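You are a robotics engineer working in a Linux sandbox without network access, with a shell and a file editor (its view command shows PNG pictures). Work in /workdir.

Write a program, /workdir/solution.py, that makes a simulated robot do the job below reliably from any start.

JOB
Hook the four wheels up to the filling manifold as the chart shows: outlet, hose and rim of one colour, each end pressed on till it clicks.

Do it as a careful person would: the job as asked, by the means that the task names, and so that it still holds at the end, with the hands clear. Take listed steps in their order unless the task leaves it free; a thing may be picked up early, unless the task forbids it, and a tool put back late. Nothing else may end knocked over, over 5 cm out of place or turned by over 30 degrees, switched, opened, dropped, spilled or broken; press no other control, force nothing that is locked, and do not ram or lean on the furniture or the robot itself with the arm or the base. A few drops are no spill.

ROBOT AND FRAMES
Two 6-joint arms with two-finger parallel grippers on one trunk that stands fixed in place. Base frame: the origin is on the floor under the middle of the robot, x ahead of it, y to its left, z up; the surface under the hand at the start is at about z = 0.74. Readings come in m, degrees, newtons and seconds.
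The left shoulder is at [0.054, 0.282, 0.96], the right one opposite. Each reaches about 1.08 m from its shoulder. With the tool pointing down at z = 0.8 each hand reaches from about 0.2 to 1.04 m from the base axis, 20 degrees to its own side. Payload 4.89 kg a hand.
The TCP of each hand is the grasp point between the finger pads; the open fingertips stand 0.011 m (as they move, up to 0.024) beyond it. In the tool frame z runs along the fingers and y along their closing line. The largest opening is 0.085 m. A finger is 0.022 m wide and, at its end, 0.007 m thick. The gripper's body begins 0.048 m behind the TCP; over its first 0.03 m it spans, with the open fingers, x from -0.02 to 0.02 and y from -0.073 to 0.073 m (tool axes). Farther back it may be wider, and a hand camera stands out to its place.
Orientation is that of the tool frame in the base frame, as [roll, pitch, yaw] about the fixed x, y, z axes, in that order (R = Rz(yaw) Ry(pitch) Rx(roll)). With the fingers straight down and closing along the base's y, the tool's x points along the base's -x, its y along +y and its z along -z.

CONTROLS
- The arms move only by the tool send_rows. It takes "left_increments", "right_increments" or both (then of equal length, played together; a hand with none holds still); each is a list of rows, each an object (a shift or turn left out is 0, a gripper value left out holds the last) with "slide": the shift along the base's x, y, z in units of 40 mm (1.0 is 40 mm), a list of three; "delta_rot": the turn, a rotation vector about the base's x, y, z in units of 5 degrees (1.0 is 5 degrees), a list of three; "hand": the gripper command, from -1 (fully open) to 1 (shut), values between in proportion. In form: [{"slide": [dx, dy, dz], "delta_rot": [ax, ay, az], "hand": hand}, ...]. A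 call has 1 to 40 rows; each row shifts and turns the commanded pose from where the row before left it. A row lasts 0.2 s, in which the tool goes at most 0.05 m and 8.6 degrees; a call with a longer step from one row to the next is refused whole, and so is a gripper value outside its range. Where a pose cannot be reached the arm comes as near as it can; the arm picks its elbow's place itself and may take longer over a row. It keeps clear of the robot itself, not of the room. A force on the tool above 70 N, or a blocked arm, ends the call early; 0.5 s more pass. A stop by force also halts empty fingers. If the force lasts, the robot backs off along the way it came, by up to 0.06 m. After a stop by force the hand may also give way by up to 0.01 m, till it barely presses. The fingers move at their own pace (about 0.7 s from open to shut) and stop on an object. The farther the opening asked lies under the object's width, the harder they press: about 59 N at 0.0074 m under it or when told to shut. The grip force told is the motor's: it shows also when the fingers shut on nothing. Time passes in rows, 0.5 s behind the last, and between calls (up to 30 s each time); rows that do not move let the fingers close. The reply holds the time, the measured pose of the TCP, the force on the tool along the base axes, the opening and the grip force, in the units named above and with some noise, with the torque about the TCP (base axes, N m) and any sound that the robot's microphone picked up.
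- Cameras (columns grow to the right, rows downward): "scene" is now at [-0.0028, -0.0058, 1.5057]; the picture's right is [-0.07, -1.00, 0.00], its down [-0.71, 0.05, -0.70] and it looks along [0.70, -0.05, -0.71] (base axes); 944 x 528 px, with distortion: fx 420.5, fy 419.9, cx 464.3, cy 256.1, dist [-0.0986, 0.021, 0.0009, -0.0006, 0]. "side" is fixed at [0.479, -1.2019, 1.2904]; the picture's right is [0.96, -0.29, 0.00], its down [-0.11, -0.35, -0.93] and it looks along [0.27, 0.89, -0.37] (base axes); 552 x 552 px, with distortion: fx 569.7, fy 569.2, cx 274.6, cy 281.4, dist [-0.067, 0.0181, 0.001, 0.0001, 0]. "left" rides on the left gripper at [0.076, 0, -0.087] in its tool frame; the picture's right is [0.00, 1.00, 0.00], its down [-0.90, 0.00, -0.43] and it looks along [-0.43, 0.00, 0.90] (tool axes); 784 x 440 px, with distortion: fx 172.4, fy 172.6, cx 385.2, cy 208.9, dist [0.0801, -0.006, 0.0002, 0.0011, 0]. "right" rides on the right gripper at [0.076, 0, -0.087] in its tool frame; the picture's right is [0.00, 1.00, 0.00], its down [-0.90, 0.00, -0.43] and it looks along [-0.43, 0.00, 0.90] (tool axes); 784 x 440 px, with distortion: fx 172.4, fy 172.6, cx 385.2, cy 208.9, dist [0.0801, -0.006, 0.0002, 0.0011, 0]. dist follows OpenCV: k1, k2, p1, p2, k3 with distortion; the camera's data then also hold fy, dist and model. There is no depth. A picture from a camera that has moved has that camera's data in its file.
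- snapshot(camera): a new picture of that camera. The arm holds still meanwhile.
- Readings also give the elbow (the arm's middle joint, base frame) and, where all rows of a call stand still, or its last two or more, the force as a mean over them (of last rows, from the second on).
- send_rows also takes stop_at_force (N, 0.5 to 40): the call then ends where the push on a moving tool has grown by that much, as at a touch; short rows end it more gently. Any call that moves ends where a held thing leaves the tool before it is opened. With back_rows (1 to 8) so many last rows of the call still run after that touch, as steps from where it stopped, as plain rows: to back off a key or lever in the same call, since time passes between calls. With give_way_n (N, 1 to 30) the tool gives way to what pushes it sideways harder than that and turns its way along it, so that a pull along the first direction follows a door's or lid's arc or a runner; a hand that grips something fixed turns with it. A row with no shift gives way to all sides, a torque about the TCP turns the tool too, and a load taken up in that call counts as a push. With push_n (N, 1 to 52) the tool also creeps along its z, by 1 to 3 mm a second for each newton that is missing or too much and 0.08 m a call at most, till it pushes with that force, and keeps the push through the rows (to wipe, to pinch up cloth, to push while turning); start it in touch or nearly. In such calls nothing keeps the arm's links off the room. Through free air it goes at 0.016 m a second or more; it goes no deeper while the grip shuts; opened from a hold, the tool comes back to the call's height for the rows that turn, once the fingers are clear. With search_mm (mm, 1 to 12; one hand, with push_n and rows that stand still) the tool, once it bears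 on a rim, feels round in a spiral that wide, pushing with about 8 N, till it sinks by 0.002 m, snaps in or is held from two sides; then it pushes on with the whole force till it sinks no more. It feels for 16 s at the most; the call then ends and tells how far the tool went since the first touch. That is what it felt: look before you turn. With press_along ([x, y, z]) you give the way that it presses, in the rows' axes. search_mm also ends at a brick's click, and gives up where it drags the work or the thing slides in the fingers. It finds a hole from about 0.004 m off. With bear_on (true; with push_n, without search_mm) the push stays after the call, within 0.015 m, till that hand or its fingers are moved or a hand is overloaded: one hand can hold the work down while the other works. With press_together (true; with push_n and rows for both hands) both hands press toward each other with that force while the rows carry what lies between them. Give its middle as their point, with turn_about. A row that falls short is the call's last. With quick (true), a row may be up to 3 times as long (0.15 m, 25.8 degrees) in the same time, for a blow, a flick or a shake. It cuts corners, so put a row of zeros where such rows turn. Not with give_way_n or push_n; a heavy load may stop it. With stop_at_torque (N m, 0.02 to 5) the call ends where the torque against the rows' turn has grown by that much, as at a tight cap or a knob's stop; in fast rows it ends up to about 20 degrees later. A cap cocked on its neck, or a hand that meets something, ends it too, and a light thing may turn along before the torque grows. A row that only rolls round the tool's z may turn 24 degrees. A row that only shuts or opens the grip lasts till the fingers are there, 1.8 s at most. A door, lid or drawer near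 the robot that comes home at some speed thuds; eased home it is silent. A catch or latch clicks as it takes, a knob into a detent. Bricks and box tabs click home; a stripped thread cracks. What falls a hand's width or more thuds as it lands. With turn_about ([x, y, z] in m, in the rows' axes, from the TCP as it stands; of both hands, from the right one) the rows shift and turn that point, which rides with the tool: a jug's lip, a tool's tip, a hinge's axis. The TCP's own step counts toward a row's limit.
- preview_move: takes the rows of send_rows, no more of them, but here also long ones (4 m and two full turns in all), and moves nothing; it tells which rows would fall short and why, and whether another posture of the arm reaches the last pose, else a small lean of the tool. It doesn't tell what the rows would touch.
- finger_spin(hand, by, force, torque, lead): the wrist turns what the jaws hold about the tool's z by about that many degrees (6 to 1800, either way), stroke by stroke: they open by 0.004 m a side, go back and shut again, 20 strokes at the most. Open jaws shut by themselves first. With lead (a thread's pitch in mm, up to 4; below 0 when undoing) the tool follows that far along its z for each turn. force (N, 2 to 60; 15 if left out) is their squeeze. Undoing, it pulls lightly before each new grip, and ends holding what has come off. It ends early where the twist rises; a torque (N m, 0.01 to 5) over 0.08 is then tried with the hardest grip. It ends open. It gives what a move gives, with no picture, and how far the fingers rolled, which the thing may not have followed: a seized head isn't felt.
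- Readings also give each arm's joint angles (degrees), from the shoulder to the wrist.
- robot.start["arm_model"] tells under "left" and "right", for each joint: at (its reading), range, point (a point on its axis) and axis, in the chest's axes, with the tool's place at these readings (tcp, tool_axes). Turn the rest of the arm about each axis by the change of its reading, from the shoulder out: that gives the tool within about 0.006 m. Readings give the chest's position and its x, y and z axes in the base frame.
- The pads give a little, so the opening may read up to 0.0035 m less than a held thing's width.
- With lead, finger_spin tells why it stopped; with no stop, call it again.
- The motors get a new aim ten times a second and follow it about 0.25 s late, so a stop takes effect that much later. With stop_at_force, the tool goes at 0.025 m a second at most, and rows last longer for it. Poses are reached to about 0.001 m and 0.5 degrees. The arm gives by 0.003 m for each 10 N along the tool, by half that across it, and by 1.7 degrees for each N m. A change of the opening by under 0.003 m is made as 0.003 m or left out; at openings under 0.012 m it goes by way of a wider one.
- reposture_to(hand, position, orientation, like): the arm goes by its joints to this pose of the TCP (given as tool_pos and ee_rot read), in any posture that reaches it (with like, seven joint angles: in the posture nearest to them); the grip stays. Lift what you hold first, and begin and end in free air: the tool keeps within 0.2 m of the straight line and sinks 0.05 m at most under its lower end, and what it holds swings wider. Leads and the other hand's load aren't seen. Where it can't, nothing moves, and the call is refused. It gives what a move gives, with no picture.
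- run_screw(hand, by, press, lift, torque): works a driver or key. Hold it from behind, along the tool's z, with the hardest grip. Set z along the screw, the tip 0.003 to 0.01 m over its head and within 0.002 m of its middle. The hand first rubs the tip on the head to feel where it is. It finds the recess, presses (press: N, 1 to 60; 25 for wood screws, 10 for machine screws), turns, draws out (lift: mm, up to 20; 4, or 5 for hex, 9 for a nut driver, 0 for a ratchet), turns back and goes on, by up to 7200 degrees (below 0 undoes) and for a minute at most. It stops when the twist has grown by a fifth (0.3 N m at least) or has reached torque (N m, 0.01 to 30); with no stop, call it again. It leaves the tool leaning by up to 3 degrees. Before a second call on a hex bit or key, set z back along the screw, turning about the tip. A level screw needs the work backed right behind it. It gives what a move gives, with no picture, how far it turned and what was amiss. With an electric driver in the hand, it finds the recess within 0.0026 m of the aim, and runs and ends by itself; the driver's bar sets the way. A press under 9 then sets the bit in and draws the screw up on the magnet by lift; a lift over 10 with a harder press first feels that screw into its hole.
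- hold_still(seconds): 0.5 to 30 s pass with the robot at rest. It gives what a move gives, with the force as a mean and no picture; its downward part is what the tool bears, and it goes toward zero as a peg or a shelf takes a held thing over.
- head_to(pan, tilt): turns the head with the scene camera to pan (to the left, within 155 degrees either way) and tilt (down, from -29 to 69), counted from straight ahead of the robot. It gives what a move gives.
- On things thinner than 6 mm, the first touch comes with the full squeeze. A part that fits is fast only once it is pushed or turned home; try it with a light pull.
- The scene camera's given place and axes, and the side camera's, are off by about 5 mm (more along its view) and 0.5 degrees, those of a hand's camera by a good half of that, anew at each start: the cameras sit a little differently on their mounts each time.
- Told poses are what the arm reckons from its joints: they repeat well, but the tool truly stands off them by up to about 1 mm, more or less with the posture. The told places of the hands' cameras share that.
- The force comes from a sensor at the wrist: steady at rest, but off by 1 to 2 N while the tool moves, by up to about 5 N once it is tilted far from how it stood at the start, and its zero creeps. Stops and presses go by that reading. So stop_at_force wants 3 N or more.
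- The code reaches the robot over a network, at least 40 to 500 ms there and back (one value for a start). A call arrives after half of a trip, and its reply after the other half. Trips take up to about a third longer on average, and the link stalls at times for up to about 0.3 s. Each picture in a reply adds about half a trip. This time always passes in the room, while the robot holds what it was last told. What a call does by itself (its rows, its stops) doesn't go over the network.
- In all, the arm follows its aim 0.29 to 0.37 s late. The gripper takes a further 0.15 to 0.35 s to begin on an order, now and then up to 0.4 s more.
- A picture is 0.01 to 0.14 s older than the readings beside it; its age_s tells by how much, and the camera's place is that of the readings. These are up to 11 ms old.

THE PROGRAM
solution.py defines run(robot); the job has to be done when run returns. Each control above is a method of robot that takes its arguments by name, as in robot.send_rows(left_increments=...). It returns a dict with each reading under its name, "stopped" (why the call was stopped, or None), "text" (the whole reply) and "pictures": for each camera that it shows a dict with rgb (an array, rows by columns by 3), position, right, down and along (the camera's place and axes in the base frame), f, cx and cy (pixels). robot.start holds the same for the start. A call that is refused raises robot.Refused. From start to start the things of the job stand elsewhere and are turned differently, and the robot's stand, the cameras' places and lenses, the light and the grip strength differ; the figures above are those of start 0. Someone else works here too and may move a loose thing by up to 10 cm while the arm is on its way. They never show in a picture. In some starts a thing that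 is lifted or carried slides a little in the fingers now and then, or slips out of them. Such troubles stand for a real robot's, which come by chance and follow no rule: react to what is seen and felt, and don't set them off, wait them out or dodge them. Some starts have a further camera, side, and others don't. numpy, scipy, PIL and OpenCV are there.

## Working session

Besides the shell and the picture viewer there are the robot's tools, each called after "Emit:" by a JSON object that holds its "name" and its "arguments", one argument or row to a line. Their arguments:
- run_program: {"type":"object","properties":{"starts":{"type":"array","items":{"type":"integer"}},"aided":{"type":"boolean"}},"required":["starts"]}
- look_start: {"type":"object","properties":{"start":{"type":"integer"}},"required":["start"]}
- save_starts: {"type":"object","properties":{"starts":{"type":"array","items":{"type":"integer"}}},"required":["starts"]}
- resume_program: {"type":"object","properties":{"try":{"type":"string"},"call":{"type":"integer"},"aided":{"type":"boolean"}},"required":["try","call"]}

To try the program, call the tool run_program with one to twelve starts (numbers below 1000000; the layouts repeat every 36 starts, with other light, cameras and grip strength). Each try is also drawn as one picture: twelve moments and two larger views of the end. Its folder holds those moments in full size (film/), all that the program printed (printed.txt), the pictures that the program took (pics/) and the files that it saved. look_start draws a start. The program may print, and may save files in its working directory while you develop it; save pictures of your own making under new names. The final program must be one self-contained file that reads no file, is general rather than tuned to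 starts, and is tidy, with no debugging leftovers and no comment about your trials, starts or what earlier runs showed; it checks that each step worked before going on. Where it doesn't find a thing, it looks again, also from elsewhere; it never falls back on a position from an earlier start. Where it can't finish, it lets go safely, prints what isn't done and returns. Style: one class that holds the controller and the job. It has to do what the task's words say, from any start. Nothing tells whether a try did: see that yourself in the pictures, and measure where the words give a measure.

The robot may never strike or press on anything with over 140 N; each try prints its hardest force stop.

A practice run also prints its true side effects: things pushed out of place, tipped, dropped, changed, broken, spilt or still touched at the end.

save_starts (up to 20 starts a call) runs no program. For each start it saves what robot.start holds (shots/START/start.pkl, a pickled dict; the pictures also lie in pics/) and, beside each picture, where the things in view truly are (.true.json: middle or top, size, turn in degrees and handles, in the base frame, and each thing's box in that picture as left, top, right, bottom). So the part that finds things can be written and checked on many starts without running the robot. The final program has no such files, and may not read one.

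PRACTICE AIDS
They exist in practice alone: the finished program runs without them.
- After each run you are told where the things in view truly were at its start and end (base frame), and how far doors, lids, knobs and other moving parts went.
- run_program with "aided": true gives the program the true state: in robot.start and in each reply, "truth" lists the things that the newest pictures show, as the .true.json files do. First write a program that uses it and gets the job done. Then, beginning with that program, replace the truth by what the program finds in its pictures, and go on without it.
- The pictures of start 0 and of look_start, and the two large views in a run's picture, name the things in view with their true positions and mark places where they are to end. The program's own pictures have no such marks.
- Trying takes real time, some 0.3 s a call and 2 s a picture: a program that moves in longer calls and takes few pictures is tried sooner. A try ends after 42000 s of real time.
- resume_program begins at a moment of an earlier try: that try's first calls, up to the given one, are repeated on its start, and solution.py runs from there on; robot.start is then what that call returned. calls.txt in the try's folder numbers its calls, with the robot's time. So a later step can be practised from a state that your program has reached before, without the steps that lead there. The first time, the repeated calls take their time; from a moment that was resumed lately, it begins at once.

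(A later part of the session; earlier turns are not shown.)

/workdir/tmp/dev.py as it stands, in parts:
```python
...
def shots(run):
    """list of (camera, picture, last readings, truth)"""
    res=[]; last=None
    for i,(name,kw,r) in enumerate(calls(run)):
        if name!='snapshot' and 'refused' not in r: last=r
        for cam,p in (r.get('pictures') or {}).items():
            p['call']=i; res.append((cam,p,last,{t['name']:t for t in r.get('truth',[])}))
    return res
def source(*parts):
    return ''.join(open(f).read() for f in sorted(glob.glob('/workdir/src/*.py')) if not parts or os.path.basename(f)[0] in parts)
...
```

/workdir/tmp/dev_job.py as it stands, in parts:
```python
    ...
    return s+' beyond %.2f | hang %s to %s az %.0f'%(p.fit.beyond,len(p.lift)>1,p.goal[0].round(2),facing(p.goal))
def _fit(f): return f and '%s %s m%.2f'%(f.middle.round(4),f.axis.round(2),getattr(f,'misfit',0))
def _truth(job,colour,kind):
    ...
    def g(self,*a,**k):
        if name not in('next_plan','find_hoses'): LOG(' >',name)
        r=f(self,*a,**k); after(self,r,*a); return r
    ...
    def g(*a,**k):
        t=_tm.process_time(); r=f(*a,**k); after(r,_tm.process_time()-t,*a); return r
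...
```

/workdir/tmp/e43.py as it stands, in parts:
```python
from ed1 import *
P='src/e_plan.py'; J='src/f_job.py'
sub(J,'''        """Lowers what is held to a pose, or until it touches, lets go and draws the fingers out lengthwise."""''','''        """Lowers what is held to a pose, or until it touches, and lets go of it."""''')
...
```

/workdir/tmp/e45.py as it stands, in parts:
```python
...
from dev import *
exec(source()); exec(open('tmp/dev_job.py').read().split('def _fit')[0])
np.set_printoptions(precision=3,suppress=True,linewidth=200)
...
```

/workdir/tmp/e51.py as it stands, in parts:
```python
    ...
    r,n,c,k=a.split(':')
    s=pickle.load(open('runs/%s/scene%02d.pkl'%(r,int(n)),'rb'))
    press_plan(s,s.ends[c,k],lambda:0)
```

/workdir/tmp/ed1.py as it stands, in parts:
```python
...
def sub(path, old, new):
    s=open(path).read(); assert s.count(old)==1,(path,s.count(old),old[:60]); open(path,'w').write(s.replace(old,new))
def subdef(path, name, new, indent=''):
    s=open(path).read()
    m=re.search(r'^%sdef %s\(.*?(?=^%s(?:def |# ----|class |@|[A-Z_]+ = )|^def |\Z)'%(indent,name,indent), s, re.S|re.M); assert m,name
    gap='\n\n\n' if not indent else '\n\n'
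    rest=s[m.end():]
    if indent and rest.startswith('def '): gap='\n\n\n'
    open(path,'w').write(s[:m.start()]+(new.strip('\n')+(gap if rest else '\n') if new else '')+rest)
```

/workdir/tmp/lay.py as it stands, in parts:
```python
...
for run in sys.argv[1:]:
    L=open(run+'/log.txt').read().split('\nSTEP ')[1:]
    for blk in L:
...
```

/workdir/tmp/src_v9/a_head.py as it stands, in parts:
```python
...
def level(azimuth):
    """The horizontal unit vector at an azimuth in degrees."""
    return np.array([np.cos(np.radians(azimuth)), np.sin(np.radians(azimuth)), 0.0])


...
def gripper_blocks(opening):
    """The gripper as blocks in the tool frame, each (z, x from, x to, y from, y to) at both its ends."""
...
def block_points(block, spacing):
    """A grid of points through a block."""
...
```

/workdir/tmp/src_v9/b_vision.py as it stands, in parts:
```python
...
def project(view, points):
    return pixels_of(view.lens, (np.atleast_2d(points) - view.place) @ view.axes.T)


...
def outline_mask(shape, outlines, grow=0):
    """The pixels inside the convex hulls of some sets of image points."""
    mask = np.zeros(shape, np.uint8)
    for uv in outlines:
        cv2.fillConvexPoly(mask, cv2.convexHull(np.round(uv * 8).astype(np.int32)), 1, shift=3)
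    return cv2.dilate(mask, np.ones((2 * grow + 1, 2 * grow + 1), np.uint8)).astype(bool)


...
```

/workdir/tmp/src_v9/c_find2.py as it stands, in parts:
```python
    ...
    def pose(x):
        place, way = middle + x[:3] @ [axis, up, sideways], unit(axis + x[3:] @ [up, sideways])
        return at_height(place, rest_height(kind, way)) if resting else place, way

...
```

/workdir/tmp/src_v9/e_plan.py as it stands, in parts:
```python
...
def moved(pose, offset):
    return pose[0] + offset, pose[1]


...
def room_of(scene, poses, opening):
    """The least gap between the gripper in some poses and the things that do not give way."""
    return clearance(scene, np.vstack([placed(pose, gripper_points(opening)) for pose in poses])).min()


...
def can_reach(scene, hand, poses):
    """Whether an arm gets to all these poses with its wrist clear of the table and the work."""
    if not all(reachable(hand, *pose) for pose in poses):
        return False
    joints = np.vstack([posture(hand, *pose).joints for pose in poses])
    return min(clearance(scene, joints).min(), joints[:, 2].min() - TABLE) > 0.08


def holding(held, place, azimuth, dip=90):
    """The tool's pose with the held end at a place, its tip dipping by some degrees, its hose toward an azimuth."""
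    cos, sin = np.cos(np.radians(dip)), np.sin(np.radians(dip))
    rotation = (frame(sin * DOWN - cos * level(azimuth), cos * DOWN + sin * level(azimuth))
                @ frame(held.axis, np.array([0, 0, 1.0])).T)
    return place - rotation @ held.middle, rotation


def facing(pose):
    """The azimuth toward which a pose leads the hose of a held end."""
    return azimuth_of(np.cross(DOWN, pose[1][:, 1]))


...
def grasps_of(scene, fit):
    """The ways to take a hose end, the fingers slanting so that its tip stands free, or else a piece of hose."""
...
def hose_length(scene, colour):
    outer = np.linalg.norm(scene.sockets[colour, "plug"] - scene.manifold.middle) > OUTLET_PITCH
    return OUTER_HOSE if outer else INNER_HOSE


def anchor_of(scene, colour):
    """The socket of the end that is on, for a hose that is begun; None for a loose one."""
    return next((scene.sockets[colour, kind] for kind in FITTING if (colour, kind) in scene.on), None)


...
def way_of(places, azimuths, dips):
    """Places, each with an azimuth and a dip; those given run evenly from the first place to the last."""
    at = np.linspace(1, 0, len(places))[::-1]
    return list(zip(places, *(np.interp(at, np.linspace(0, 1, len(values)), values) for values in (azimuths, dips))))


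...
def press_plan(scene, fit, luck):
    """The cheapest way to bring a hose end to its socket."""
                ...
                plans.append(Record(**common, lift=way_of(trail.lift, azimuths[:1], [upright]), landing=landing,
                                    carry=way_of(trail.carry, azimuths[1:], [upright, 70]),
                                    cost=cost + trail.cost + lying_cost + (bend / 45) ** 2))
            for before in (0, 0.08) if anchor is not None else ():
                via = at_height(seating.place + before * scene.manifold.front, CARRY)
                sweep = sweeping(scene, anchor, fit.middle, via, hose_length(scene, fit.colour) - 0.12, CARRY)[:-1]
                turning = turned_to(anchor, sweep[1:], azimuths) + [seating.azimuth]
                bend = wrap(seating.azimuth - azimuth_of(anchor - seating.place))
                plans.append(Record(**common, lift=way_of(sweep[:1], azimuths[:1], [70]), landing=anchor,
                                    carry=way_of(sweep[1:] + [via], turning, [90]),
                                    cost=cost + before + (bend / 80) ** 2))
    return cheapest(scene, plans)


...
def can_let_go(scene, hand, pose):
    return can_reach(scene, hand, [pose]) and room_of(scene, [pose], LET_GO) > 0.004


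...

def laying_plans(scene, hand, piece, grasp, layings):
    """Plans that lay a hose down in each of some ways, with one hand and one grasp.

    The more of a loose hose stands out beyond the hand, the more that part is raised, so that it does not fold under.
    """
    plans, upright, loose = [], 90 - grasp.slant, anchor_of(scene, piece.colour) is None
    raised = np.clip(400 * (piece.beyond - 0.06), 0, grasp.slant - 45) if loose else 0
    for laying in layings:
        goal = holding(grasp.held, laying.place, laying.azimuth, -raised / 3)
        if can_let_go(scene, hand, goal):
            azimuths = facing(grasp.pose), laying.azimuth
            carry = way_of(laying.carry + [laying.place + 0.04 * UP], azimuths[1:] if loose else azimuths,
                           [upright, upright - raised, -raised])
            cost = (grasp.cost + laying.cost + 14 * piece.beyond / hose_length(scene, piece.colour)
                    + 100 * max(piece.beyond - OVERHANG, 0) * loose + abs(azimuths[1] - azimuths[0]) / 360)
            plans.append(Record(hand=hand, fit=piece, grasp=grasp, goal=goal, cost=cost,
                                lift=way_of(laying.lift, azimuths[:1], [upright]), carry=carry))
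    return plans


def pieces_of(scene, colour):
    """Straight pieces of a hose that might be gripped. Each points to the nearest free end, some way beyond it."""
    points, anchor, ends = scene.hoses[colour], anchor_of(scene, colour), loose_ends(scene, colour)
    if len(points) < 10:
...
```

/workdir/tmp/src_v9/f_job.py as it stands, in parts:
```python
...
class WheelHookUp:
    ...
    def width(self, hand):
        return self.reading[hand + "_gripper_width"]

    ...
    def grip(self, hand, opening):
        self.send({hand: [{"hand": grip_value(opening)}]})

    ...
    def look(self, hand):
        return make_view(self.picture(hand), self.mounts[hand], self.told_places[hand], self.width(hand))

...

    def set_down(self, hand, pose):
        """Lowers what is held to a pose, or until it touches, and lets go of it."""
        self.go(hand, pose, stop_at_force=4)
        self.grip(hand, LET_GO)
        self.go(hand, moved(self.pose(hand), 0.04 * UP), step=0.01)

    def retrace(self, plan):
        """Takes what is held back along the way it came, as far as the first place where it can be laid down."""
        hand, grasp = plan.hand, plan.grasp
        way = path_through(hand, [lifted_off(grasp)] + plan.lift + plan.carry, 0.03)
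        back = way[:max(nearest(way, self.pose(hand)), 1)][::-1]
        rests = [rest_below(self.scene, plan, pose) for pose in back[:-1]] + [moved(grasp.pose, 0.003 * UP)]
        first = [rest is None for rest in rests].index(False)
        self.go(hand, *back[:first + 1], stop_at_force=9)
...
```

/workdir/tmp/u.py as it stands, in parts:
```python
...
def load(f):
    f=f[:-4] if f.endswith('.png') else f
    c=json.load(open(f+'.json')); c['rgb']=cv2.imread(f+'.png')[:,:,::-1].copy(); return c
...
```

```bash
cd /workdir && PYTHONPATH=tmp python3 - <<'E'
from ed1 import *
sub('src/e_plan.py','''                plans.append(Record(**common, lift=way_of(sweep[:1], azimuths[:1], [70]), landing=anchor,
                                    carry=way_of(sweep[1:] + [via], turning, [90]),
''','''                plans.append(Record(**common, lift=way_of(sweep[:1], azimuths[:1], [upright + 25]), landing=anchor,
                                    carry=way_of(sweep[1:] + [via], turning, [upright + 45, upright + 45, 90]),
''')
sub('src/e_plan.py','''                    + 100 * max(piece.beyond - OVERHANG, 0) * loose + abs(azimuths[1] - azimuths[0]) / 360)
''','''                    + 100 * max(piece.beyond - OVERHANG, 0) * loose + abs(azimuths[1] - azimuths[0]) / 360
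                    + 50 * max(0.09 - np.linalg.norm((laying.place - piece.middle)[:2]), 0))
''')
E
cat > tmp/none.py <<'E'
import sys,re,glob; sys.path.insert(0,'tmp')
from dev import *
exec(source())
exec(open('tmp/dev_job.py').read().split('def _fit')[0])
np.set_printoptions(precision=3,suppress=True)
for run in sys.argv[1:]:
    try: blks=open(run+'/log.txt').read().split('\nSTEP ')
    except Exception: continue
    for prev,blk in zip(blks,blks[1:]):
        k=int(blk.split()[0])
        for c,kind in re.findall(r'plan [\d.]+s (\w+) (plug|chuck) None',prev):
            try: s=pickle.load(open(run+'/scene%02d.pkl'%k,'rb'))
            except Exception: continue
            fit=s.ends[c,kind]; p=press_plan(s,fit,lambda:0); G=grasps_of(s,fit)
            R={h:[g.slant for g in G if can_reach(s,h,[g.pose,moved(g.pose,-APPROACH*g.inward)])] for h in SIDE}
            print(run[5:].replace('_start',':'),k,c,kind,'2nd' if anchor_of(s,c) is not None else '1st',fit.middle.round(2),fit.axis.round(1),'G',len(G),{h[0]:sorted(set(v)) for h,v in R.items()},'->',p and '%.1f'%p.cost,flush=True)
E
python3 tmp/none.py runs/029_* runs/036_* runs/040_*
```

```text
029:102 5 green plug 1st [0.75 0.13 0.75] [ 0.1  1.  -0. ] G 0 {'l': [], 'r': []} -> None
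029:102 6 green plug 2nd [0.75 0.09 0.75] [-0.2  1.  -0. ] G 0 {'l': [], 'r': []} -> None
029:103 1 yellow chuck 1st [0.74 0.02 0.75] [ 0.1 -1.  -0. ] G 0 {'l': [], 'r': []} -> None
029:103 2 yellow chuck 2nd [0.76 0.2  0.75] [-0.5  0.8 -0.2] G 0 {'l': [], 'r': []} -> None
029:103 6 blue chuck 2nd [ 0.78 -0.28  0.75] [-0.8 -0.5 -0.4] G 0 {'l': [], 'r': []} -> None
029:103 9 red plug 2nd [ 0.84 -0.12  0.77] [-0.  -0.5 -0.9] G 0 {'l': [], 'r': []} -> None
029:103 10 red plug 2nd [ 0.84 -0.09  0.78] [ 0.1 -0.2 -1. ] G 0 {'l': [], 'r': []} -> None
029:103 12 green plug 1st [0.71 0.12 0.75] [-0.2  1.  -0. ] G 0 {'l': [], 'r': []} -> None
029:103 13 green plug 2nd [0.73 0.04 0.75] [-0.3  0.9 -0. ] G 0 {'l': [], 'r': []} -> None
029:114 5 yellow chuck 2nd [0.8  0.19 0.8 ] [-0.8  0.6 -0.2] G 0 {'l': [], 'r': []} -> None
029:120 1 red chuck 1st [ 0.88 -0.23  0.8 ] [-0.4  0.9 -0. ] G 0 {'l': [], 'r': []} -> None
029:120 4 red chuck 2nd [ 0.7  -0.3   0.75] [-0.1 -1.  -0. ] G 2 {'l': [], 'r': [75]} -> None
029:120 10 blue chuck 1st [ 0.72 -0.33  0.75] [-0. -1. -0.] G 0 {'l': [], 'r': []} -> None
029:120 10 blue plug 1st [0.73 0.01 0.75] [ 0.  1. -0.] G 2 {'l': [75], 'r': [75]} -> None
029:120 11 blue chuck 1st [ 0.72 -0.33  0.75] [-0. -1. -0.] G 0 {'l': [], 'r': []} -> None
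029:120 11 blue plug 1st [0.73 0.01 0.75] [ 0.  1. -0.] G 2 {'l': [75], 'r': [75]} -> None
029:120 13 blue chuck 1st [ 0.72 -0.33  0.75] [-0. -1. -0.] G 0 {'l': [], 'r': []} -> None
029:120 13 blue plug 1st [0.73 0.01 0.75] [ 0.  1. -0.] G 2 {'l': [75], 'r': [75]} -> None
029:120 21 yellow plug 2nd [ 0.85 -0.08  0.78] [-0.  -0.1 -1. ] G 0 {'l': [], 'r': []} -> None
029:120 22 yellow plug 2nd [ 0.84 -0.07  0.78] [-0.1 -0.1 -1. ] G 0 {'l': [], 'r': []} -> None
029:120 23 yellow plug 2nd [0.75 0.1  0.75] [-0.4  0.9 -0.2] G 2 {'l': [75], 'r': [75]} -> None
029:123 1 yellow chuck 1st [0.73 0.05 0.75] [ 0.1 -1.  -0. ] G 0 {'l': [], 'r': []} -> None
029:123 2 yellow chuck 2nd [0.76 0.25 0.75] [-0.7  0.7 -0. ] G 0 {'l': [], 'r': []} -> None
029:132 1 red chuck 1st [0.94 0.05 0.79] [ 1.  -0.3 -0. ] G 0 {'l': [], 'r': []} -> None
029:132 2 red chuck 1st [0.94 0.05 0.79] [ 1.  -0.3 -0. ] G 0 {'l': [], 'r': []} -> None
029:37 1 yellow chuck 1st [ 0.74 -0.02  0.75] [ 0.1 -1.  -0. ] G 0 {'l': [], 'r': []} -> None
029:41 1 yellow chuck 1st [0.78 0.15 0.75] [ 0.1 -1.  -0. ] G 0 {'l': [], 'r': []} -> None
029:41 2 yellow chuck 2nd [0.8  0.36 0.75] [-0.6  0.8 -0.1] G 0 {'l': [], 'r': []} -> None
029:41 8 blue chuck 2nd [ 0.83 -0.11  0.75] [-0.8 -0.5 -0.2] G 0 {'l': [], 'r': []} -> None
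029:41 11 green plug 2nd [0.79 0.17 0.75] [-0.3  1.  -0. ] G 0 {'l': [], 'r': []} -> None
029:86 1 blue plug 1st [0.79 0.04 0.75] [ 0.1  1.  -0. ] G 0 {'l': [], 'r': []} -> None
029:86 2 yellow chuck 2nd [0.81 0.35 0.75] [-0.7  0.7 -0. ] G 0 {'l': [], 'r': []} -> None
029:86 4 blue plug 1st [0.79 0.04 0.75] [ 0.1  1.  -0. ] G 0 {'l': [], 'r': []} -> None
029:86 10 blue chuck 2nd [ 0.87 -0.12  0.79] [-0.7 -0.6 -0.2] G 0 {'l': [], 'r': []} -> None
029:86 13 green plug 2nd [0.76 0.18 0.75] [-0.3  0.9 -0. ] G 0 {'l': [], 'r': []} -> None
029:89 10 yellow plug 1st [ 0.76 -0.02  0.75] [-0.1  1.  -0.1] G 0 {'l': [], 'r': []} -> None
029:98 1 green plug 1st [ 1.12 -0.42  0.75] [ 0.8 -0.7 -0. ] G 8 {'l': [], 'r': []} -> None
029:98 5 blue chuck 1st [ 0.75 -0.44  0.75] [ 0. -1. -0.] G 2 {'l': [], 'r': [75]} -> None
029:98 5 blue plug 1st [ 0.75 -0.1   0.75] [ 0.  1. -0.] G 0 {'l': [], 'r': []} -> None
029:98 6 blue chuck 1st [ 0.75 -0.44  0.75] [ 0. -1. -0.] G 2 {'l': [], 'r': [75]} -> None
029:98 6 blue plug 1st [ 0.75 -0.1   0.75] [ 0.  1. -0.] G 0 {'l': [], 'r': []} -> None
029:98 8 blue chuck 1st [ 0.75 -0.44  0.75] [ 0. -1. -0.] G 2 {'l': [], 'r': [75]} -> None
029:98 8 blue plug 1st [ 0.75 -0.1   0.75] [ 0.  1. -0.] G 0 {'l': [], 'r': []} -> None
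029:98 9 blue chuck 1st [ 0.75 -0.44  0.75] [ 0. -1. -0.] G 2 {'l': [], 'r': [75]} -> None
029:98 9 blue plug 1st [ 0.75 -0.1   0.75] [ 0.  1. -0.] G 0 {'l': [], 'r': []} -> None
029:98 11 blue chuck 1st [ 0.75 -0.44  0.75] [ 0. -1. -0.] G 2 {'l': [], 'r': [75]} -> None
029:98 11 blue plug 1st [ 0.75 -0.1   0.75] [ 0.  1. -0.] G 0 {'l': [], 'r': []} -> None
029:98 13 blue plug 1st [ 0.75 -0.23  0.8 ] [-0.7  0.7 -0. ] G 2 {'l': [], 'r': [75]} -> None
029:98 14 blue plug 1st [ 0.73 -0.03  0.75] [-0.4 -0.9 -0. ] G 0 {'l': [], 'r': []} -> None
036:134 2 blue chuck 1st [ 0.75 -0.44  0.75] [ 0. -1. -0.] G 2 {'l': [], 'r': [75]} -> None
036:134 2 blue plug 1st [ 0.75 -0.1   0.75] [ 0.  1. -0.] G 0 {'l': [], 'r': []} -> None
036:138 2 blue plug 1st [ 0.73 -0.07  0.75] [-0.2  1.  -0. ] G 0 {'l': [], 'r': []} -> None
036:138 5 blue plug 1st [ 0.73 -0.07  0.75] [-0.2  1.  -0. ] G 0 {'l': [], 'r': []} -> None
036:139 1 yellow chuck 1st [0.74 0.02 0.75] [ 0.1 -1.  -0. ] G 0 {'l': [], 'r': []} -> None
036:139 8 blue plug 1st [ 0.73 -0.08  0.75] [-0.4  0.9 -0. ] G 0 {'l': [], 'r': []} -> None
036:139 10 blue plug 1st [ 0.73 -0.08  0.75] [-0.4  0.9 -0. ] G 0 {'l': [], 'r': []} -> None
036:139 11 blue plug 1st [ 0.79 -0.38  0.75] [ 0.7 -0.8 -0. ] G 0 {'l': [], 'r': []} -> None
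036:139 12 blue plug 2nd [ 0.72 -0.02  0.75] [-0.4  0.9 -0. ] G 0 {'l': [], 'r': []} -> None
036:139 15 green plug 2nd [0.72 0.04 0.75] [-0.4  0.9 -0. ] G 2 {'l': [75], 'r': [75]} -> None
036:147 3 green plug 1st [0.92 0.08 0.76] [ 0.9 -0.1 -0.4] G 0 {'l': [], 'r': []} -> None
036:147 5 yellow chuck 2nd [ 0.72 -0.08  0.75] [-0.9 -0.5 -0. ] G 8 {'l': [65, 75], 'r': [55, 65, 75]} -> 4.6
036:150 2 blue plug 1st [ 0.73 -0.12  0.75] [-0.4  0.9 -0. ] G 2 {'l': [], 'r': [75]} -> None
036:150 4 blue plug 1st [ 0.72 -0.12  0.75] [-0.4  0.9 -0. ] G 2 {'l': [], 'r': [75]} -> None
036:156 2 blue chuck 1st [ 0.72 -0.33  0.75] [-0. -1. -0.] G 1 {'l': [], 'r': [75]} -> None
036:156 2 blue plug 1st [0.73 0.02 0.75] [ 0.1  1.  -0. ] G 2 {'l': [75], 'r': [75]} -> None
036:156 5 blue chuck 1st [ 0.72 -0.33  0.75] [-0. -1. -0.] G 1 {'l': [], 'r': [75]} -> None
036:156 5 blue plug 1st [0.73 0.02 0.75] [ 0.1  1.  -0. ] G 2 {'l': [75], 'r': [75]} -> None
036:156 6 blue chuck 1st [0.73 0.19 0.75] [ 0.1 -1.  -0. ] G 3 {'l': [65, 75], 'r': []} -> None
036:159 1 yellow chuck 1st [0.73 0.05 0.75] [ 0.1 -1.  -0. ] G 0 {'l': [], 'r': []} -> None
036:159 6 green plug 2nd [0.71 0.02 0.75] [-0.6  0.8 -0. ] G 2 {'l': [75], 'r': [75]} -> None
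036:43 1 blue plug 1st [ 0.74 -0.07  0.75] [-0.1  1.  -0. ] G 0 {'l': [], 'r': []} -> None
036:43 5 blue plug 1st [ 0.74 -0.07  0.75] [-0.2  1.  -0. ] G 0 {'l': [], 'r': []} -> None
036:43 9 blue plug 1st [ 0.74 -0.07  0.75] [-0.2  1.  -0. ] G 0 {'l': [], 'r': []} -> None
036:43 10 blue plug 1st [ 0.74 -0.21  0.75] [ 0.2  1.  -0. ] G 0 {'l': [], 'r': []} -> None
036:45 1 yellow chuck 1st [0.73 0.08 0.75] [-0. -1. -0.] G 1 {'l': [75], 'r': [75]} -> None
036:45 3 yellow chuck 1st [0.73 0.08 0.75] [-0. -1. -0.] G 1 {'l': [75], 'r': [75]} -> None
040:170 2 blue chuck 1st [ 0.75 -0.44  0.75] [-0. -1. -0.] G 2 {'l': [], 'r': [75]} -> None
040:170 2 blue plug 1st [ 0.75 -0.1   0.75] [ 0.  1. -0.] G 0 {'l': [], 'r': []} -> None
040:170 4 blue chuck 1st [ 0.75 -0.44  0.75] [-0. -1. -0.] G 2 {'l': [], 'r': [75]} -> None
040:170 4 blue plug 1st [ 0.75 -0.09  0.75] [ 0.  1. -0.] G 0 {'l': [], 'r': []} -> None
040:170 5 blue chuck 1st [0.73 0.09 0.75] [ 0.1 -1.  -0. ] G 3 {'l': [65, 75], 'r': [75]} -> None
040:183 5 yellow chuck 2nd [ 0.75 -0.09  0.75] [-0.8 -0.6 -0. ] G 8 {'l': [65, 75], 'r': [65, 75]} -> 2.9
040:183 6 yellow chuck 2nd [ 0.75 -0.1   0.75] [-0.6 -0.8 -0. ] G 8 {'l': [55, 65, 75], 'r': [55, 65, 75]} -> 2.9
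040:183 7 yellow chuck 2nd [ 0.77 -0.11  0.75] [-0.4 -0.9 -0. ] G 8 {'l': [55, 65, 75], 'r': [55, 65, 75]} -> 3.0
040:183 8 yellow chuck 2nd [ 0.77 -0.12  0.75] [-0.4 -0.9 -0. ] G 8 {'l': [55, 65, 75], 'r': [55, 65, 75]} -> 2.8
040:183 9 yellow chuck 2nd [ 0.77 -0.12  0.75] [-0.4 -0.9 -0. ] G 8 {'l': [55, 65, 75], 'r': [55, 65, 75]} -> 3.0
040:183 10 yellow chuck 2nd [ 0.75 -0.1   0.75] [-0.6 -0.8 -0. ] G 8 {'l': [55, 65, 75], 'r': [55, 65, 75]} -> 2.9
040:183 11 yellow chuck 2nd [ 0.75 -0.1   0.75] [-0.6 -0.8 -0. ] G 8 {'l': [55, 65, 75], 'r': [55, 65, 75]} -> 2.9
040:183 12 yellow chuck 2nd [ 0.75 -0.1   0.75] [-0.6 -0.8 -0. ] G 8 {'l': [55, 65, 75], 'r': [55, 65, 75]} -> 8.1
040:183 13 yellow chuck 2nd [ 0.75 -0.1   0.75] [-0.6 -0.8 -0. ] G 8 {'l': [55, 65, 75], 'r': [55, 65, 75]} -> 7.0
040:183 14 yellow chuck 2nd [ 0.75 -0.1   0.75] [-0.6 -0.8 -0. ] G 8 {'l': [55, 65, 75], 'r': [55, 65, 75]} -> 13.6
040:186 2 yellow chuck 1st [ 0.72 -0.01  0.75] [-0.6 -0.8 -0. ] G 2 {'l': [75], 'r': [75]} -> None
040:186 3 blue chuck 2nd [ 0.74 -0.3   0.76] [-0.3 -0.5 -0.8] G 0 {'l': [], 'r': []} -> None
040:186 5 yellow chuck 1st [ 0.72 -0.01  0.75] [-0.6 -0.8 -0. ] G 2 {'l': [75], 'r': [75]} -> None
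040:186 7 yellow chuck 1st [ 0.72 -0.01  0.75] [-0.6 -0.8 -0. ] G 2 {'l': [75], 'r': [75]} -> None
040:192 2 blue chuck 1st [ 0.71 -0.33  0.75] [-0. -1. -0.] G 0 {'l': [], 'r': []} -> None
040:192 2 blue plug 1st [0.73 0.02 0.75] [ 0.  1. -0.] G 2 {'l': [75], 'r': [75]} -> None
040:192 5 blue chuck 1st [ 0.71 -0.32  0.75] [-0. -1. -0.] G 0 {'l': [], 'r': []} -> None
040:192 5 blue plug 1st [0.73 0.02 0.75] [ 0.1  1.  -0. ] G 2 {'l': [75], 'r': [75]} -> None
040:192 12 red plug 2nd [ 0.71 -0.09  0.75] [-0.4 -0.9 -0. ] G 2 {'l': [75], 'r': [75]} -> None
040:222 3 blue chuck 2nd [ 0.74 -0.29  0.76] [-0.3 -0.5 -0.8] G 0 {'l': [], 'r': []} -> None
040:240 1 red chuck 1st [0.94 0.05 0.79] [ 1.  -0.3  0. ] G 0 {'l': [], 'r': []} -> None
040:240 3 red chuck 1st [0.76 0.1  0.75] [-0.9 -0.5 -0.1] G 0 {'l': [], 'r': []} -> None
040:240 6 red chuck 1st [0.76 0.1  0.75] [-0.7 -0.7 -0. ] G 0 {'l': [], 'r': []} -> None
040:240 9 red plug 1st [ 0.74 -0.02  0.75] [ 0.1  1.  -0. ] G 0 {'l': [], 'r': []} -> None
040:240 12 red plug 1st [ 0.74 -0.02  0.75] [ 0.1  1.  -0. ] G 0 {'l': [], 'r': []} -> None
040:276 1 red chuck 1st [0.94 0.05 0.79] [ 1.  -0.3  0. ] G 0 {'l': [], 'r': []} -> None
040:54 3 blue plug 1st [ 0.73 -0.09  0.75] [-0.1  1.  -0. ] G 2 {'l': [75], 'r': [75]} -> None
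040:57 1 yellow chuck 1st [0.74 0.09 0.75] [-0. -1. -0.] G 0 {'l': [], 'r': []} -> None
040:57 3 yellow chuck 1st [0.74 0.09 0.75] [-0. -1. -0.] G 0 {'l': [], 'r': []} -> None
040:58 1 yellow chuck 1st [0.74 0.07 0.75] [ 0.1 -1.  -0. ] G 0 {'l': [], 'r': []} -> None
040:58 15 green plug 2nd [0.71 0.06 0.75] [-0.2  1.  -0. ] G 2 {'l': [75], 'r': [75]} -> None
```

```bash
cd /workdir && cat > solution.py <<'E'
import numpy as np
def run(robot):
    def go(d,n,hand=None):
        rows=[{"slide":(np.array(d)/n/0.04).tolist()}]*n+[{}]
        if hand is not None: rows=[{"hand":hand}]+rows
        r=robot.send_rows(left_increments=rows)
        print(r['left_tool_pos'],r['left_force'],r['left_gripper_width'],r['stopped'])
        robot.snapshot(camera='scene'); robot.snapshot(camera='left')
    go([0,0,0.08],8)
    go([0,0,-0.05],5)
    go([0,0,0],1,-1)
    go([0,0,0.05],5)
E
```

```text
(no output)
```

Emit:
{"name": "resume_program", "arguments": {
  "try": "040_start276",
  "call": 22
}}

```text
start 276: the program ran to its end; ended at 134 s after 12 calls; force stops 0; side effects: fh red hose is still touched; picture: runs/042_start276/film.png
truly, at the start (base frame, m): red filling hose middle [0.759, 0.185, 0.768]; red hose plug middle [0.675, 0.404, 0.749], turned -171.0 degrees; red valve chuck middle [0.94, 0.054, 0.791], turned 72.0 degrees; green filling hose middle [0.649, -0.134, 0.744]; green hose plug middle [0.692, 0.108, 0.749], turned 171.0 degrees; green valve chuck middle [0.645, -0.373, 0.749], turned -179.0 degrees; yellow filling hose middle [0.715, 0.203, 0.745]; yellow hose plug middle [0.705, 0.382, 0.749], turned -170.0 degrees; yellow valve chuck middle [0.72, 0.032, 0.749], turned -174.0 degrees; blue filling hose middle [0.734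, -0.272, 0.745]; blue hose plug middle [0.728, -0.093, 0.749], turned -170.0 degrees; blue valve chuck middle [0.736, -0.443, 0.749], turned -173.0 degrees; red-rimmed wheel middle [0.855, 0.265, 0.779], turned -90.0 degrees; green-rimmed wheel middle [0.855, -0.265, 0.779], turned -90.0 degrees; yellow-rimmed wheel middle [0.926, 0.087, 0.779], turned -89.0 degrees
truly, at the end (base frame, m): red filling hose middle [0.705, 0.195, 0.805]; red hose plug middle [0.728, 0.422, 0.749], turned -4.0 degrees; red valve chuck middle [0.727, 0.074, 0.76], turned 126.0 degrees; green filling hose middle [0.649, -0.134, 0.744]; green hose plug middle [0.691, 0.108, 0.749], turned 164.0 degrees; green valve chuck middle [0.645, -0.373, 0.749], turned 176.0 degrees; yellow filling hose middle [0.716, 0.203, 0.745]; yellow hose plug middle [0.705, 0.379, 0.749], turned -168.0 degrees; yellow valve chuck middle [0.721, 0.033, 0.749], turned -169.0 degrees; blue filling hose middle [0.734, -0.272, 0.745]; blue hose plug middle [0.728, -0.093, 0.749], turned -170.0 degrees; blue valve chuck middle [0.736, -0.443, 0.749], turned -173.0 degrees; red-rimmed wheel middle [0.855, 0.265, 0.779], turned -90.0 degrees; yellow-rimmed wheel middle [0.926, 0.087, 0.779], turned -89.0 degrees; blue-rimmed wheel middle [0.948, -0.095, 0.779], turned -90.0 degrees; green-rimmed wheel middle [0.855, -0.265, 0.779], turned -90.0 degrees
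[0.7292, 0.1179, 0.852] [0.3, 1.0, -0.5] 0.0324 None
[0.7293, 0.1178, 0.8018] [0.2, 1.3, 0.8] 0.0324 None
[0.7292, 0.1178, 0.8018] [0.2, 1.1, 0.8] 0.0848 None
[0.7292, 0.1179, 0.8522] [-0.4, 0.7, -0.6] 0.0848 None
```

```bash
cd /workdir && cat > tmp/sv.py <<'E'
import cv2,numpy as np,glob,sys
run,n=sys.argv[1],int(sys.argv[2]); h=sys.argv[3] if len(sys.argv)>3 else 'left'
L=sorted(glob.glob('runs/%s/pics/*%s.png'%(run,h)))[-n:]
ims=[cv2.resize(cv2.imread(f)[60:380,225:545],None,fx=1.25,fy=1.25) for f in L]
S=sorted(glob.glob('runs/%s/pics/*scene.png'%run))[-n:]
sc=[cv2.resize(cv2.imread(f)[120:340,270:490],(400,400)) for f in S]
cv2.imwrite('tmp/o.png',np.vstack([np.hstack(ims),np.hstack(sc)]))
E
python3 tmp/sv.py 042_start276 4
```

```text
(no output)
```

View /workdir/tmp/o.png

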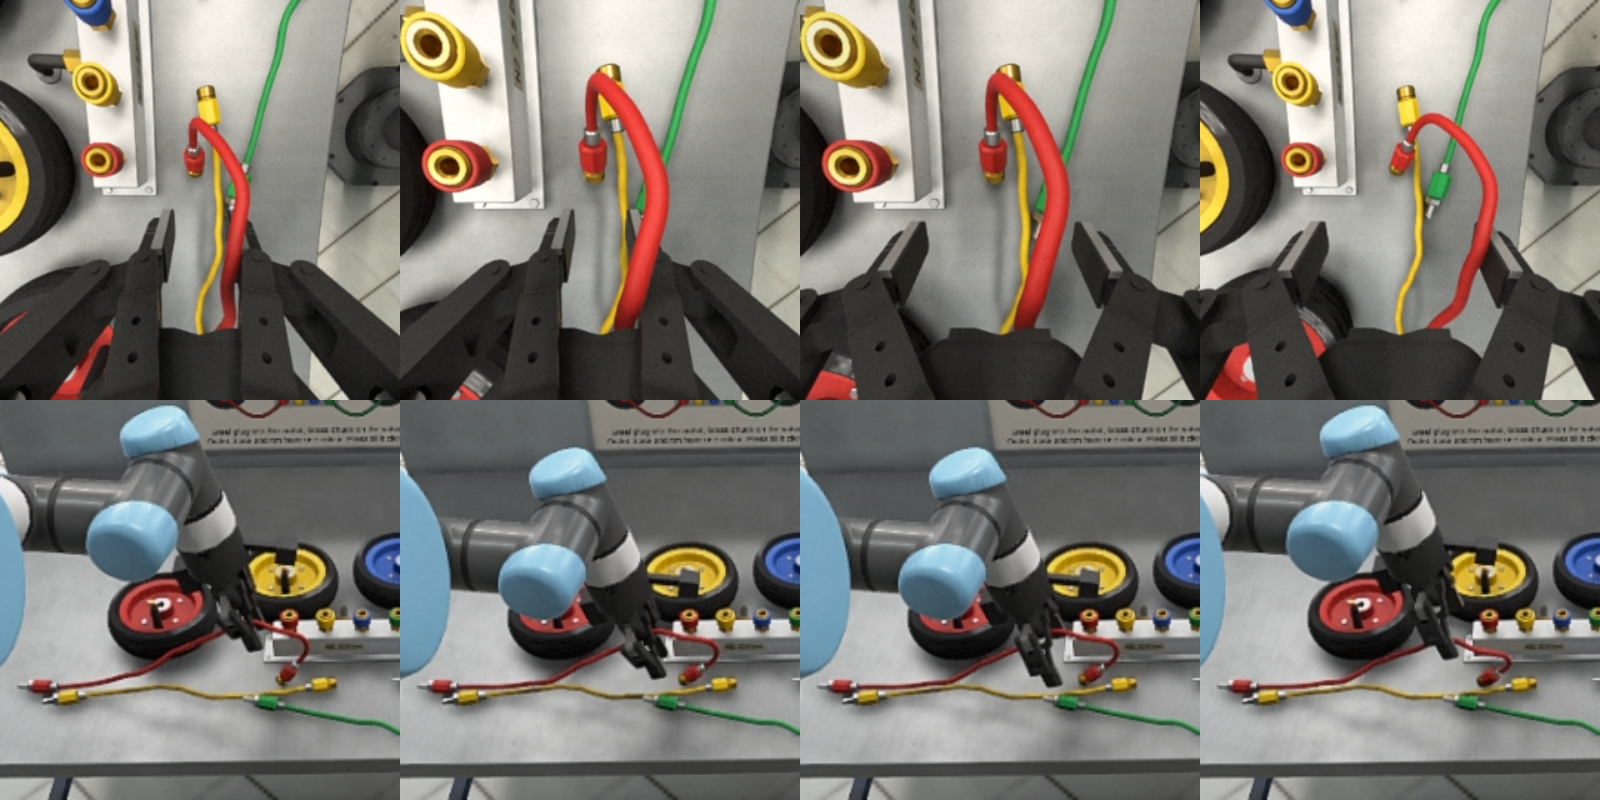

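```bash
cd /workdir && grep -n '^def ' src/c_find2.py src/c_find.py && sed -n '/^def is_bare/,/^def /p' src/c_find2.py && tail -30 src/c_find2.py && sed -n 1,80p tmp/dev.py
```

```text
src/c_find2.py:3:def clearance(scene, points):
src/c_find2.py:27:def other_end(kind):
src/c_find2.py:31:def seated_middle(scene, colour, kind):
src/c_find2.py:35:def hose_pixels(view, scene, colour):
src/c_find2.py:45:def brass_of_others(scene):
src/c_find2.py:51:def trace_hose(views, scene, colour):
src/c_find2.py:95:def thinned(points):
src/c_find2.py:106:def fitting_solids(colour, kind, middle, axis):
src/c_find2.py:113:def fitting_patches(views, scene, colour, middle, axis=None):
src/c_find2.py:133:def rest_height(kind, axis):
src/c_find2.py:139:def fit_fitting(patches, colour, kind, middle, axis, spread=(0.006, 0.006, 0.006, 0.5, 0.5),
src/c_find2.py:155:def rested(patches, fit):
src/c_find2.py:169:def best_fit(fits):
src/c_find2.py:173:def settled(patches, fit):
src/c_find2.py:186:def likely_axes(views, scene, colour, middle):
src/c_find2.py:199:def fittings_near(views, scene, colour, middle, kinds):
src/c_find2.py:219:def find_fittings(views, scene, colour, points, thickness):
src/c_find2.py:243:def refit(view, scene, fit):
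src/c_find2.py:256:def held_pose(view, fit, held):
src/c_find2.py:279:def is_bare(views, scene, colour, kind):
src/c_find.py:5:def seen_at(views, images, points):
src/c_find.py:15:def table_grid(z, step):
src/c_find.py:20:def ring_mean(image, step, inner, outer):
src/c_find.py:27:def darkness(view, colour):
src/c_find.py:31:def find_wheel(views, colour):
src/c_find.py:45:def rim_mask(view, wheel, radius, grow=0):
src/c_find.py:49:def find_valve(views, colour, wheel):
src/c_find.py:72:def outlet_solids(top):
src/c_find.py:78:def find_manifold(views, wheels):
def is_bare(views, scene, colour, kind):
    """Whether the views show a socket without the coloured grip that would stand on it."""
    points, balance = seated_middle(scene, colour, kind) + np.array([[0], [0.005]]) * UP, 0
    for view in views:
        uv = project(view, points)
        paint = {name: np.minimum(2 * sample(image, uv), 1) for name, image in view.paint.items()}
        bare = np.maximum(1 - sum(paint.values()), 0)
        balance += np.mean(sample(hose_pixels(view, scene, colour), uv) * (bare - paint[colour]))
    return balance > 0.75

    Only a strip down its middle counts, since its flanks lie in the shade of the pads.
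    """
    position, rotation = view.tool
    middle, axis = position + rotation @ held.middle, rotation @ held.axis

    def solids(slide):
        return fitting_solids(fit.colour, fit.kind, middle + slide * axis, axis)

    in_shade = [np.minimum(3.5 * view.paint[colour], 1) for colour in (fit.colour, "yellow")]
    strip = cone(middle, axis, -0.036, 0.026, 0.003)
    patch = patch_around(view, strip, in_shade, view.open * outline_mask(view.value.shape, [project(view, strip)]))
    if not patch:
        return held
    if fit.colour != "yellow":
        patch.ground[:, 1] = patch.shown[:, 1]
    rough = min(np.linspace(-0.012, 0.012, 13), key=lambda slide: misfit_of(solids(slide), [patch]))
    x, misfit = fit_solids(lambda x: solids(rough + x[0]), [patch], [0.003])
    return Record(middle=held.middle + (rough + x[0]) * held.axis, axis=held.axis) if misfit < 0.6 else held


def is_bare(views, scene, colour, kind):
    """Whether the views show a socket without the coloured grip that would stand on it."""
    points, balance = seated_middle(scene, colour, kind) + np.array([[0], [0.005]]) * UP, 0
    for view in views:
        uv = project(view, points)
        paint = {name: np.minimum(2 * sample(image, uv), 1) for name, image in view.paint.items()}
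        bare = np.maximum(1 - sum(paint.values()), 0)
        balance += np.mean(sample(hose_pixels(view, scene, colour), uv) * (bare - paint[colour]))
    return balance > 0.75
import pickle,glob,cv2,os,sys,time,numpy as np
np.set_printoptions(precision=4,suppress=True,linewidth=200)
def calls(run,images=True):
    out=[]; f=open(f'{run}/calls.pkl','rb')
    while True:
        try: out.append(pickle.load(f))
        except EOFError: break
    files=sorted(x for x in glob.glob(f'{run}/pics/*.png') if not os.path.basename(x).startswith('000'))
    k=0
    for name,kw,r in out:
        for cam,p in (r.get('pictures') or {}).items():
            if name=='start': fn=f'{run}/pics/000_{cam}.png'
            elif k>=len(files): fn=''
            else: fn=files[k]; k+=1; assert cam in fn
            p['file']=fn
            if images and os.path.exists(fn): p['rgb']=cv2.imread(fn)[:,:,::-1].copy()
    return out
def shots(run):
    """list of (camera, picture, last readings, truth)"""
    res=[]; last=None
    for i,(name,kw,r) in enumerate(calls(run)):
        if name!='snapshot' and 'refused' not in r: last=r
        for cam,p in (r.get('pictures') or {}).items():
            p['call']=i; res.append((cam,p,last,{t['name']:t for t in r.get('truth',[])}))
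    return res
def source(*parts):
    return ''.join(open(f).read() for f in sorted(glob.glob('/workdir/src/*.py')) if not parts or os.path.basename(f)[0] in parts)
def views_of(run,G):
    """all hand views of a run with truth"""
    S=shots(run); H=[s for s in S if s[0] in ('left','right')]; C={}
    for h in ('left','right'):
        own=[s for s in H if s[0]==h]; p,r=own[0][1],own[0][2]
        C[h]=(G['camera_mount']([s[1] for s in own[:4] if s[2][h+'_gripper_width']>0.084]),G['tool_rotation'](p).T@(p['position']-r[h+'_tool_pos']))
    V=[]
    for h,p,r,T in H:
        v=G['make_view'](p,*C[h],r[h+'_gripper_width']); v.truth=T; v.hand=h; v.rgb=p['rgb']; v.call=p['call']; v.opening=r[h+'_gripper_width']; V.append(v)
    return V
def scene_of(V,G):
    R=G['Record']; W={c:G['find_wheel'](V,c) for c in G['PAINT']}; m=G['find_manifold'](V,W)
    s=R(wheels=W,manifold=m,on=set(),sockets={},ends={},hoses={})
    for c in W: s.sockets[c,'plug']=m.outlets[c]; s.sockets[c,'chuck']=G['find_valve'](V,c,W[c])
    return s
BGR={'red':(0,0,255),'yellow':(0,200,230),'green':(0,170,0),'blue':(255,100,0)}
def plan_picture(scene,clouds,fits,sc=600):
    im=np.full((int(0.95*sc),int(1.4*sc),3),255,np.uint8)
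    top=lambda p:(int((0.7-p[1])*sc),int((1.2-p[0])*sc)); side=lambda p:(int((0.7-p[1])*sc),int((0.93-(p[2]-0.74))*sc))
    for c,w in scene.wheels.items(): cv2.circle(im,top(w),int(0.081*sc),(160,160,160),1)
    for (c,k),p in scene.sockets.items(): cv2.circle(im,top(p),4,BGR[c],1)
    for c,P in clouds.items():
        for p in P:
            for f in (top,side): cv2.circle(im,f(p),1,BGR[c],-1)
    for f in fits:
        for g in (top,side): cv2.arrowedLine(im,g(f.middle-0.02*f.axis),g(f.middle+0.035*f.axis),(0,0,0) if f.kind=='plug' else (255,0,255),1,tipLength=0.3)
    return im
def fit_picture(G,views,fits,size=170,half=0.05):
    rows=[]
    for f in fits:
        row=[]
        for v in views:
            uv=G['project'](v,f.middle)[0]; r=max(8,half*172/max((f.middle-v.place)@v.axes[2],0.03)*1.2); k=size/2/r
            A=np.array([[k,0,size/2-k*uv[0]],[0,k,size/2-k*uv[1]]]); im=cv2.warpAffine(v.rgb[:,:,::-1].copy(),A,(size,size),flags=cv2.INTER_CUBIC)
            for pts,_ in G['fitting_solids'](f.colour,f.kind,f.middle,f.axis):
                q=G['project'](v,pts)@A[:,:2].T+A[:,2]
                cv2.polylines(im,[cv2.convexHull(np.clip(q,-2000,2000).round().astype(np.int32))],True,(255,0,255),1)
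            cv2.putText(im,'%s %.2f'%(f.kind,f.misfit),(2,12),0,0.4,(0,0,0),1); row.append(im)
        rows.append(np.hstack(row))
    return np.vstack(rows)
def load_survey(f,G,count=None):
    P,M,s,T=pickle.load(open(f if '/' in f else 'tmp/sv/%s.pkl'%f,'rb')); V=[]
    for h in M:
        M[h][0].gain=float(G['USUAL_GREY']/np.median([cv2.imread(p['file'])[:220].max(2)/255 for c,p in P[:8] if c==h]))
    for h,p in P[:count]:
        rgb=cv2.imread(p['file'])[:,:,::-1].copy(); v=G['make_view'](dict(p,rgb=rgb),*M[h],0.085); v.rgb=rgb; v.hand=h; V.append(v)
    return V,s,T
def tname(c,k): return c+(' hose plug' if k=='plug' else ' valve chuck')
```

```bash
cd /workdir && grep -c clings src/*.py; grep -n "upright + 45" src/e_plan.py; PYTHONPATH=tmp python3 - <<'E'
from ed1 import *
if 'def clings' not in open('src/c_find2.py').read():
    open('src/c_find2.py','a').write('''

def clings(view, opening):
    """Whether paint shows in front of a finger pad, as it does when a hose hangs on the finger."""
    position, rotation = view.tool
    pad = block_points(gripper_blocks(opening)[0], 0.02)
    outlines = [project(view, position + pad * (1, side, 1) @ rotation.T) for side in (1, -1)]
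    pads = cv2.erode(outline_mask(view.value.shape, outlines).astype(np.uint8), np.ones((5, 5)))
    return max(((paint > 0.5) * pads).sum() for paint in view.paint.values()) > 25
''')
subdef('src/f_job.py','set_down','''    def set_down(self, hand, pose):
        """Lowers what is held to a pose, or until it touches, and lets go of it; widely if it clings to a finger."""
        self.go(hand, pose, stop_at_force=4)
        self.grip(hand, LET_GO)
        low, high = (moved(self.pose(hand), rise * UP) for rise in (0.04, 0.15))
        self.go(hand, high, stop_at_force=5)
        for _ in range(3):
            if not clings(self.look(hand), self.width(hand)):
                break
            self.go(hand, low, stop_at_force=4)
            self.grip(hand, OPEN if room_of(self.scene, [low], OPEN) > 0 else 0.05)
            self.go(hand, high, stop_at_force=5)
''','    ')
E
sed -n '/def set_down/,/def retrace/p' src/f_job.py
cat > tmp/e52.py <<'E'
import sys,json; sys.path.insert(0,'tmp')
from dev import *
G={}; exec(source().replace('for paint in view.paint.values()) > 25','for paint in view.paint.values())'),G)
S=shots('runs/040_start276'); own=[s for s in S if s[0]=='left']; p0,r=own[0][1],own[0][2]
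M=(G['camera_mount']([s[1] for s in own[:4]]),G['tool_rotation'](p0).T@(p0['position']-r['left_tool_pos']))
for run,ops in (('041_start276',[.005,.005]+[.0324]*6),('042_start276',[.0324,.0324,.0848,.0848])):
    for f,o in zip(sorted(glob.glob('runs/%s/pics/*left.png'%run))[-len(ops):],ops):
        print(f,G['clings'](G['make_view'](dict(p0,rgb=cv2.imread(f)[:,:,::-1].copy()),*M,o),o))
for run in sys.argv[1:]:
    S=shots(run); C={}
    for h in ('left','right'):
        own=[s for s in S if s[0]==h]; p,r=own[0][1],own[0][2]
        C[h]=(G['camera_mount']([s[1] for s in own[:4]]),G['tool_rotation'](p).T@(p['position']-r[h+'_tool_pos']))
    out=[(int(G['clings'](G['make_view'](p,*C[h],r[h+'_gripper_width']),r[h+'_gripper_width'])),r[h+'_gripper_width']) for h,p,r,T in S if h in C and r[h+'_gripper_width']>0.025]
    print(run,len(out),sorted(out)[-4:])
E
python3 tmp/e52.py runs/040_start276 runs/040_start58 runs/040_start54 runs/040_start170
```

```text
src/a_head.py:0
src/b_vision.py:0
src/c_find.py:0
src/c_find2.py:0
src/d_arm.py:0
src/e_plan.py:0
src/f_job.py:0
413:                                    carry=way_of(sweep[1:] + [via], turning, [upright + 45, upright + 45, 90]),
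    def set_down(self, hand, pose):
        """Lowers what is held to a pose, or until it touches, and lets go of it; widely if it clings to a finger."""
        self.go(hand, pose, stop_at_force=4)
        self.grip(hand, LET_GO)
        low, high = (moved(self.pose(hand), rise * UP) for rise in (0.04, 0.15))
        self.go(hand, high, stop_at_force=5)
        for _ in range(3):
            if not clings(self.look(hand), self.width(hand)):
                break
            self.go(hand, low, stop_at_force=4)
            self.grip(hand, OPEN if room_of(self.scene, [low], OPEN) > 0 else 0.05)
            self.go(hand, high, stop_at_force=5)

    def retrace(self, plan):
runs/041_start276/pics/030_left.png 27
runs/041_start276/pics/033_left.png 30
runs/041_start276/pics/036_left.png 312
runs/041_start276/pics/039_left.png 153
runs/041_start276/pics/042_left.png 462
runs/041_start276/pics/045_left.png 476
runs/041_start276/pics/048_left.png 415
runs/041_start276/pics/051_left.png 420
runs/042_start276/pics/035_left.png 467
runs/042_start276/pics/038_left.png 458
runs/042_start276/pics/041_left.png 0
runs/042_start276/pics/044_left.png 366
runs/040_start276 184 [(17, 0.0852), (17, 0.0852), (17, 0.0852), (18, 0.0852)]
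runs/040_start58 185 [(22, 0.0853), (24, 0.0853), (24, 0.0853), (27, 0.0853)]
runs/040_start54 82 [(18, 0.0851), (18, 0.0851), (18, 0.0851), (18, 0.0851)]
runs/040_start170 98 [(16, 0.0853), (16, 0.0853), (17, 0.0853), (17, 0.0853)]
```

```bash
cd /workdir && PYTHONPATH=tmp python3 - <<'E'
from ed1 import *
sub('src/c_find2.py','view.paint.values()) > 25','view.paint.values()) > 80')
subdef('src/e_plan.py','laying_plans','''def laying_plans(scene, hand, piece, grasp, layings):
    """Plans that lay a hose down in each of some ways, with one hand and one grasp.

    What stands out of a loose hose beyond the hand must not fold under. A short part is raised for that; a long
    one is set down while the hand backs away from it, and then pushed ahead.
    """
    plans, upright, loose = [], 90 - grasp.slant, anchor_of(scene, piece.colour) is None
    droops = loose and piece.beyond > OVERHANG
    raised = np.clip(400 * (piece.beyond - 0.06), 0, grasp.slant - 45) if loose and not droops else 0
    for laying in layings:
        goal = holding(grasp.held, laying.place, laying.azimuth, -raised / 3)
        if can_let_go(scene, hand, goal):
            azimuths, low = (facing(grasp.pose), laying.azimuth), laying.place + (0.015 if droops else 0.04) * UP
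            backing = [laying.place + 0.9 * piece.beyond * UP, low + 0.6 * piece.beyond * level(laying.azimuth)]
            carry = way_of(laying.carry + backing * int(droops) + [low], azimuths[1:] if loose else azimuths,
                           [upright, upright - raised, -raised])
            cost = (grasp.cost + laying.cost + 14 * piece.beyond / hose_length(scene, piece.colour)
                    + 100 * (piece.beyond - OVERHANG) * droops + abs(azimuths[1] - azimuths[0]) / 360
                    + 50 * max(0.09 - np.linalg.norm((laying.place - piece.middle)[:2]), 0))
            plans.append(Record(hand=hand, fit=piece, grasp=grasp, goal=goal, cost=cost,
                                lift=way_of(laying.lift, azimuths[:1], [upright]), carry=carry))
    return plans
''','')
E
sed -n '/^def laying_plans/,/^def pieces_of/p' src/e_plan.py | tail -5; ./build.sh "WheelHookUp.MOST_STEPS=1"
```

```text
                                lift=way_of(laying.lift, azimuths[:1], [upright]), carry=carry))
    return plans


def pieces_of(scene, colour):
```

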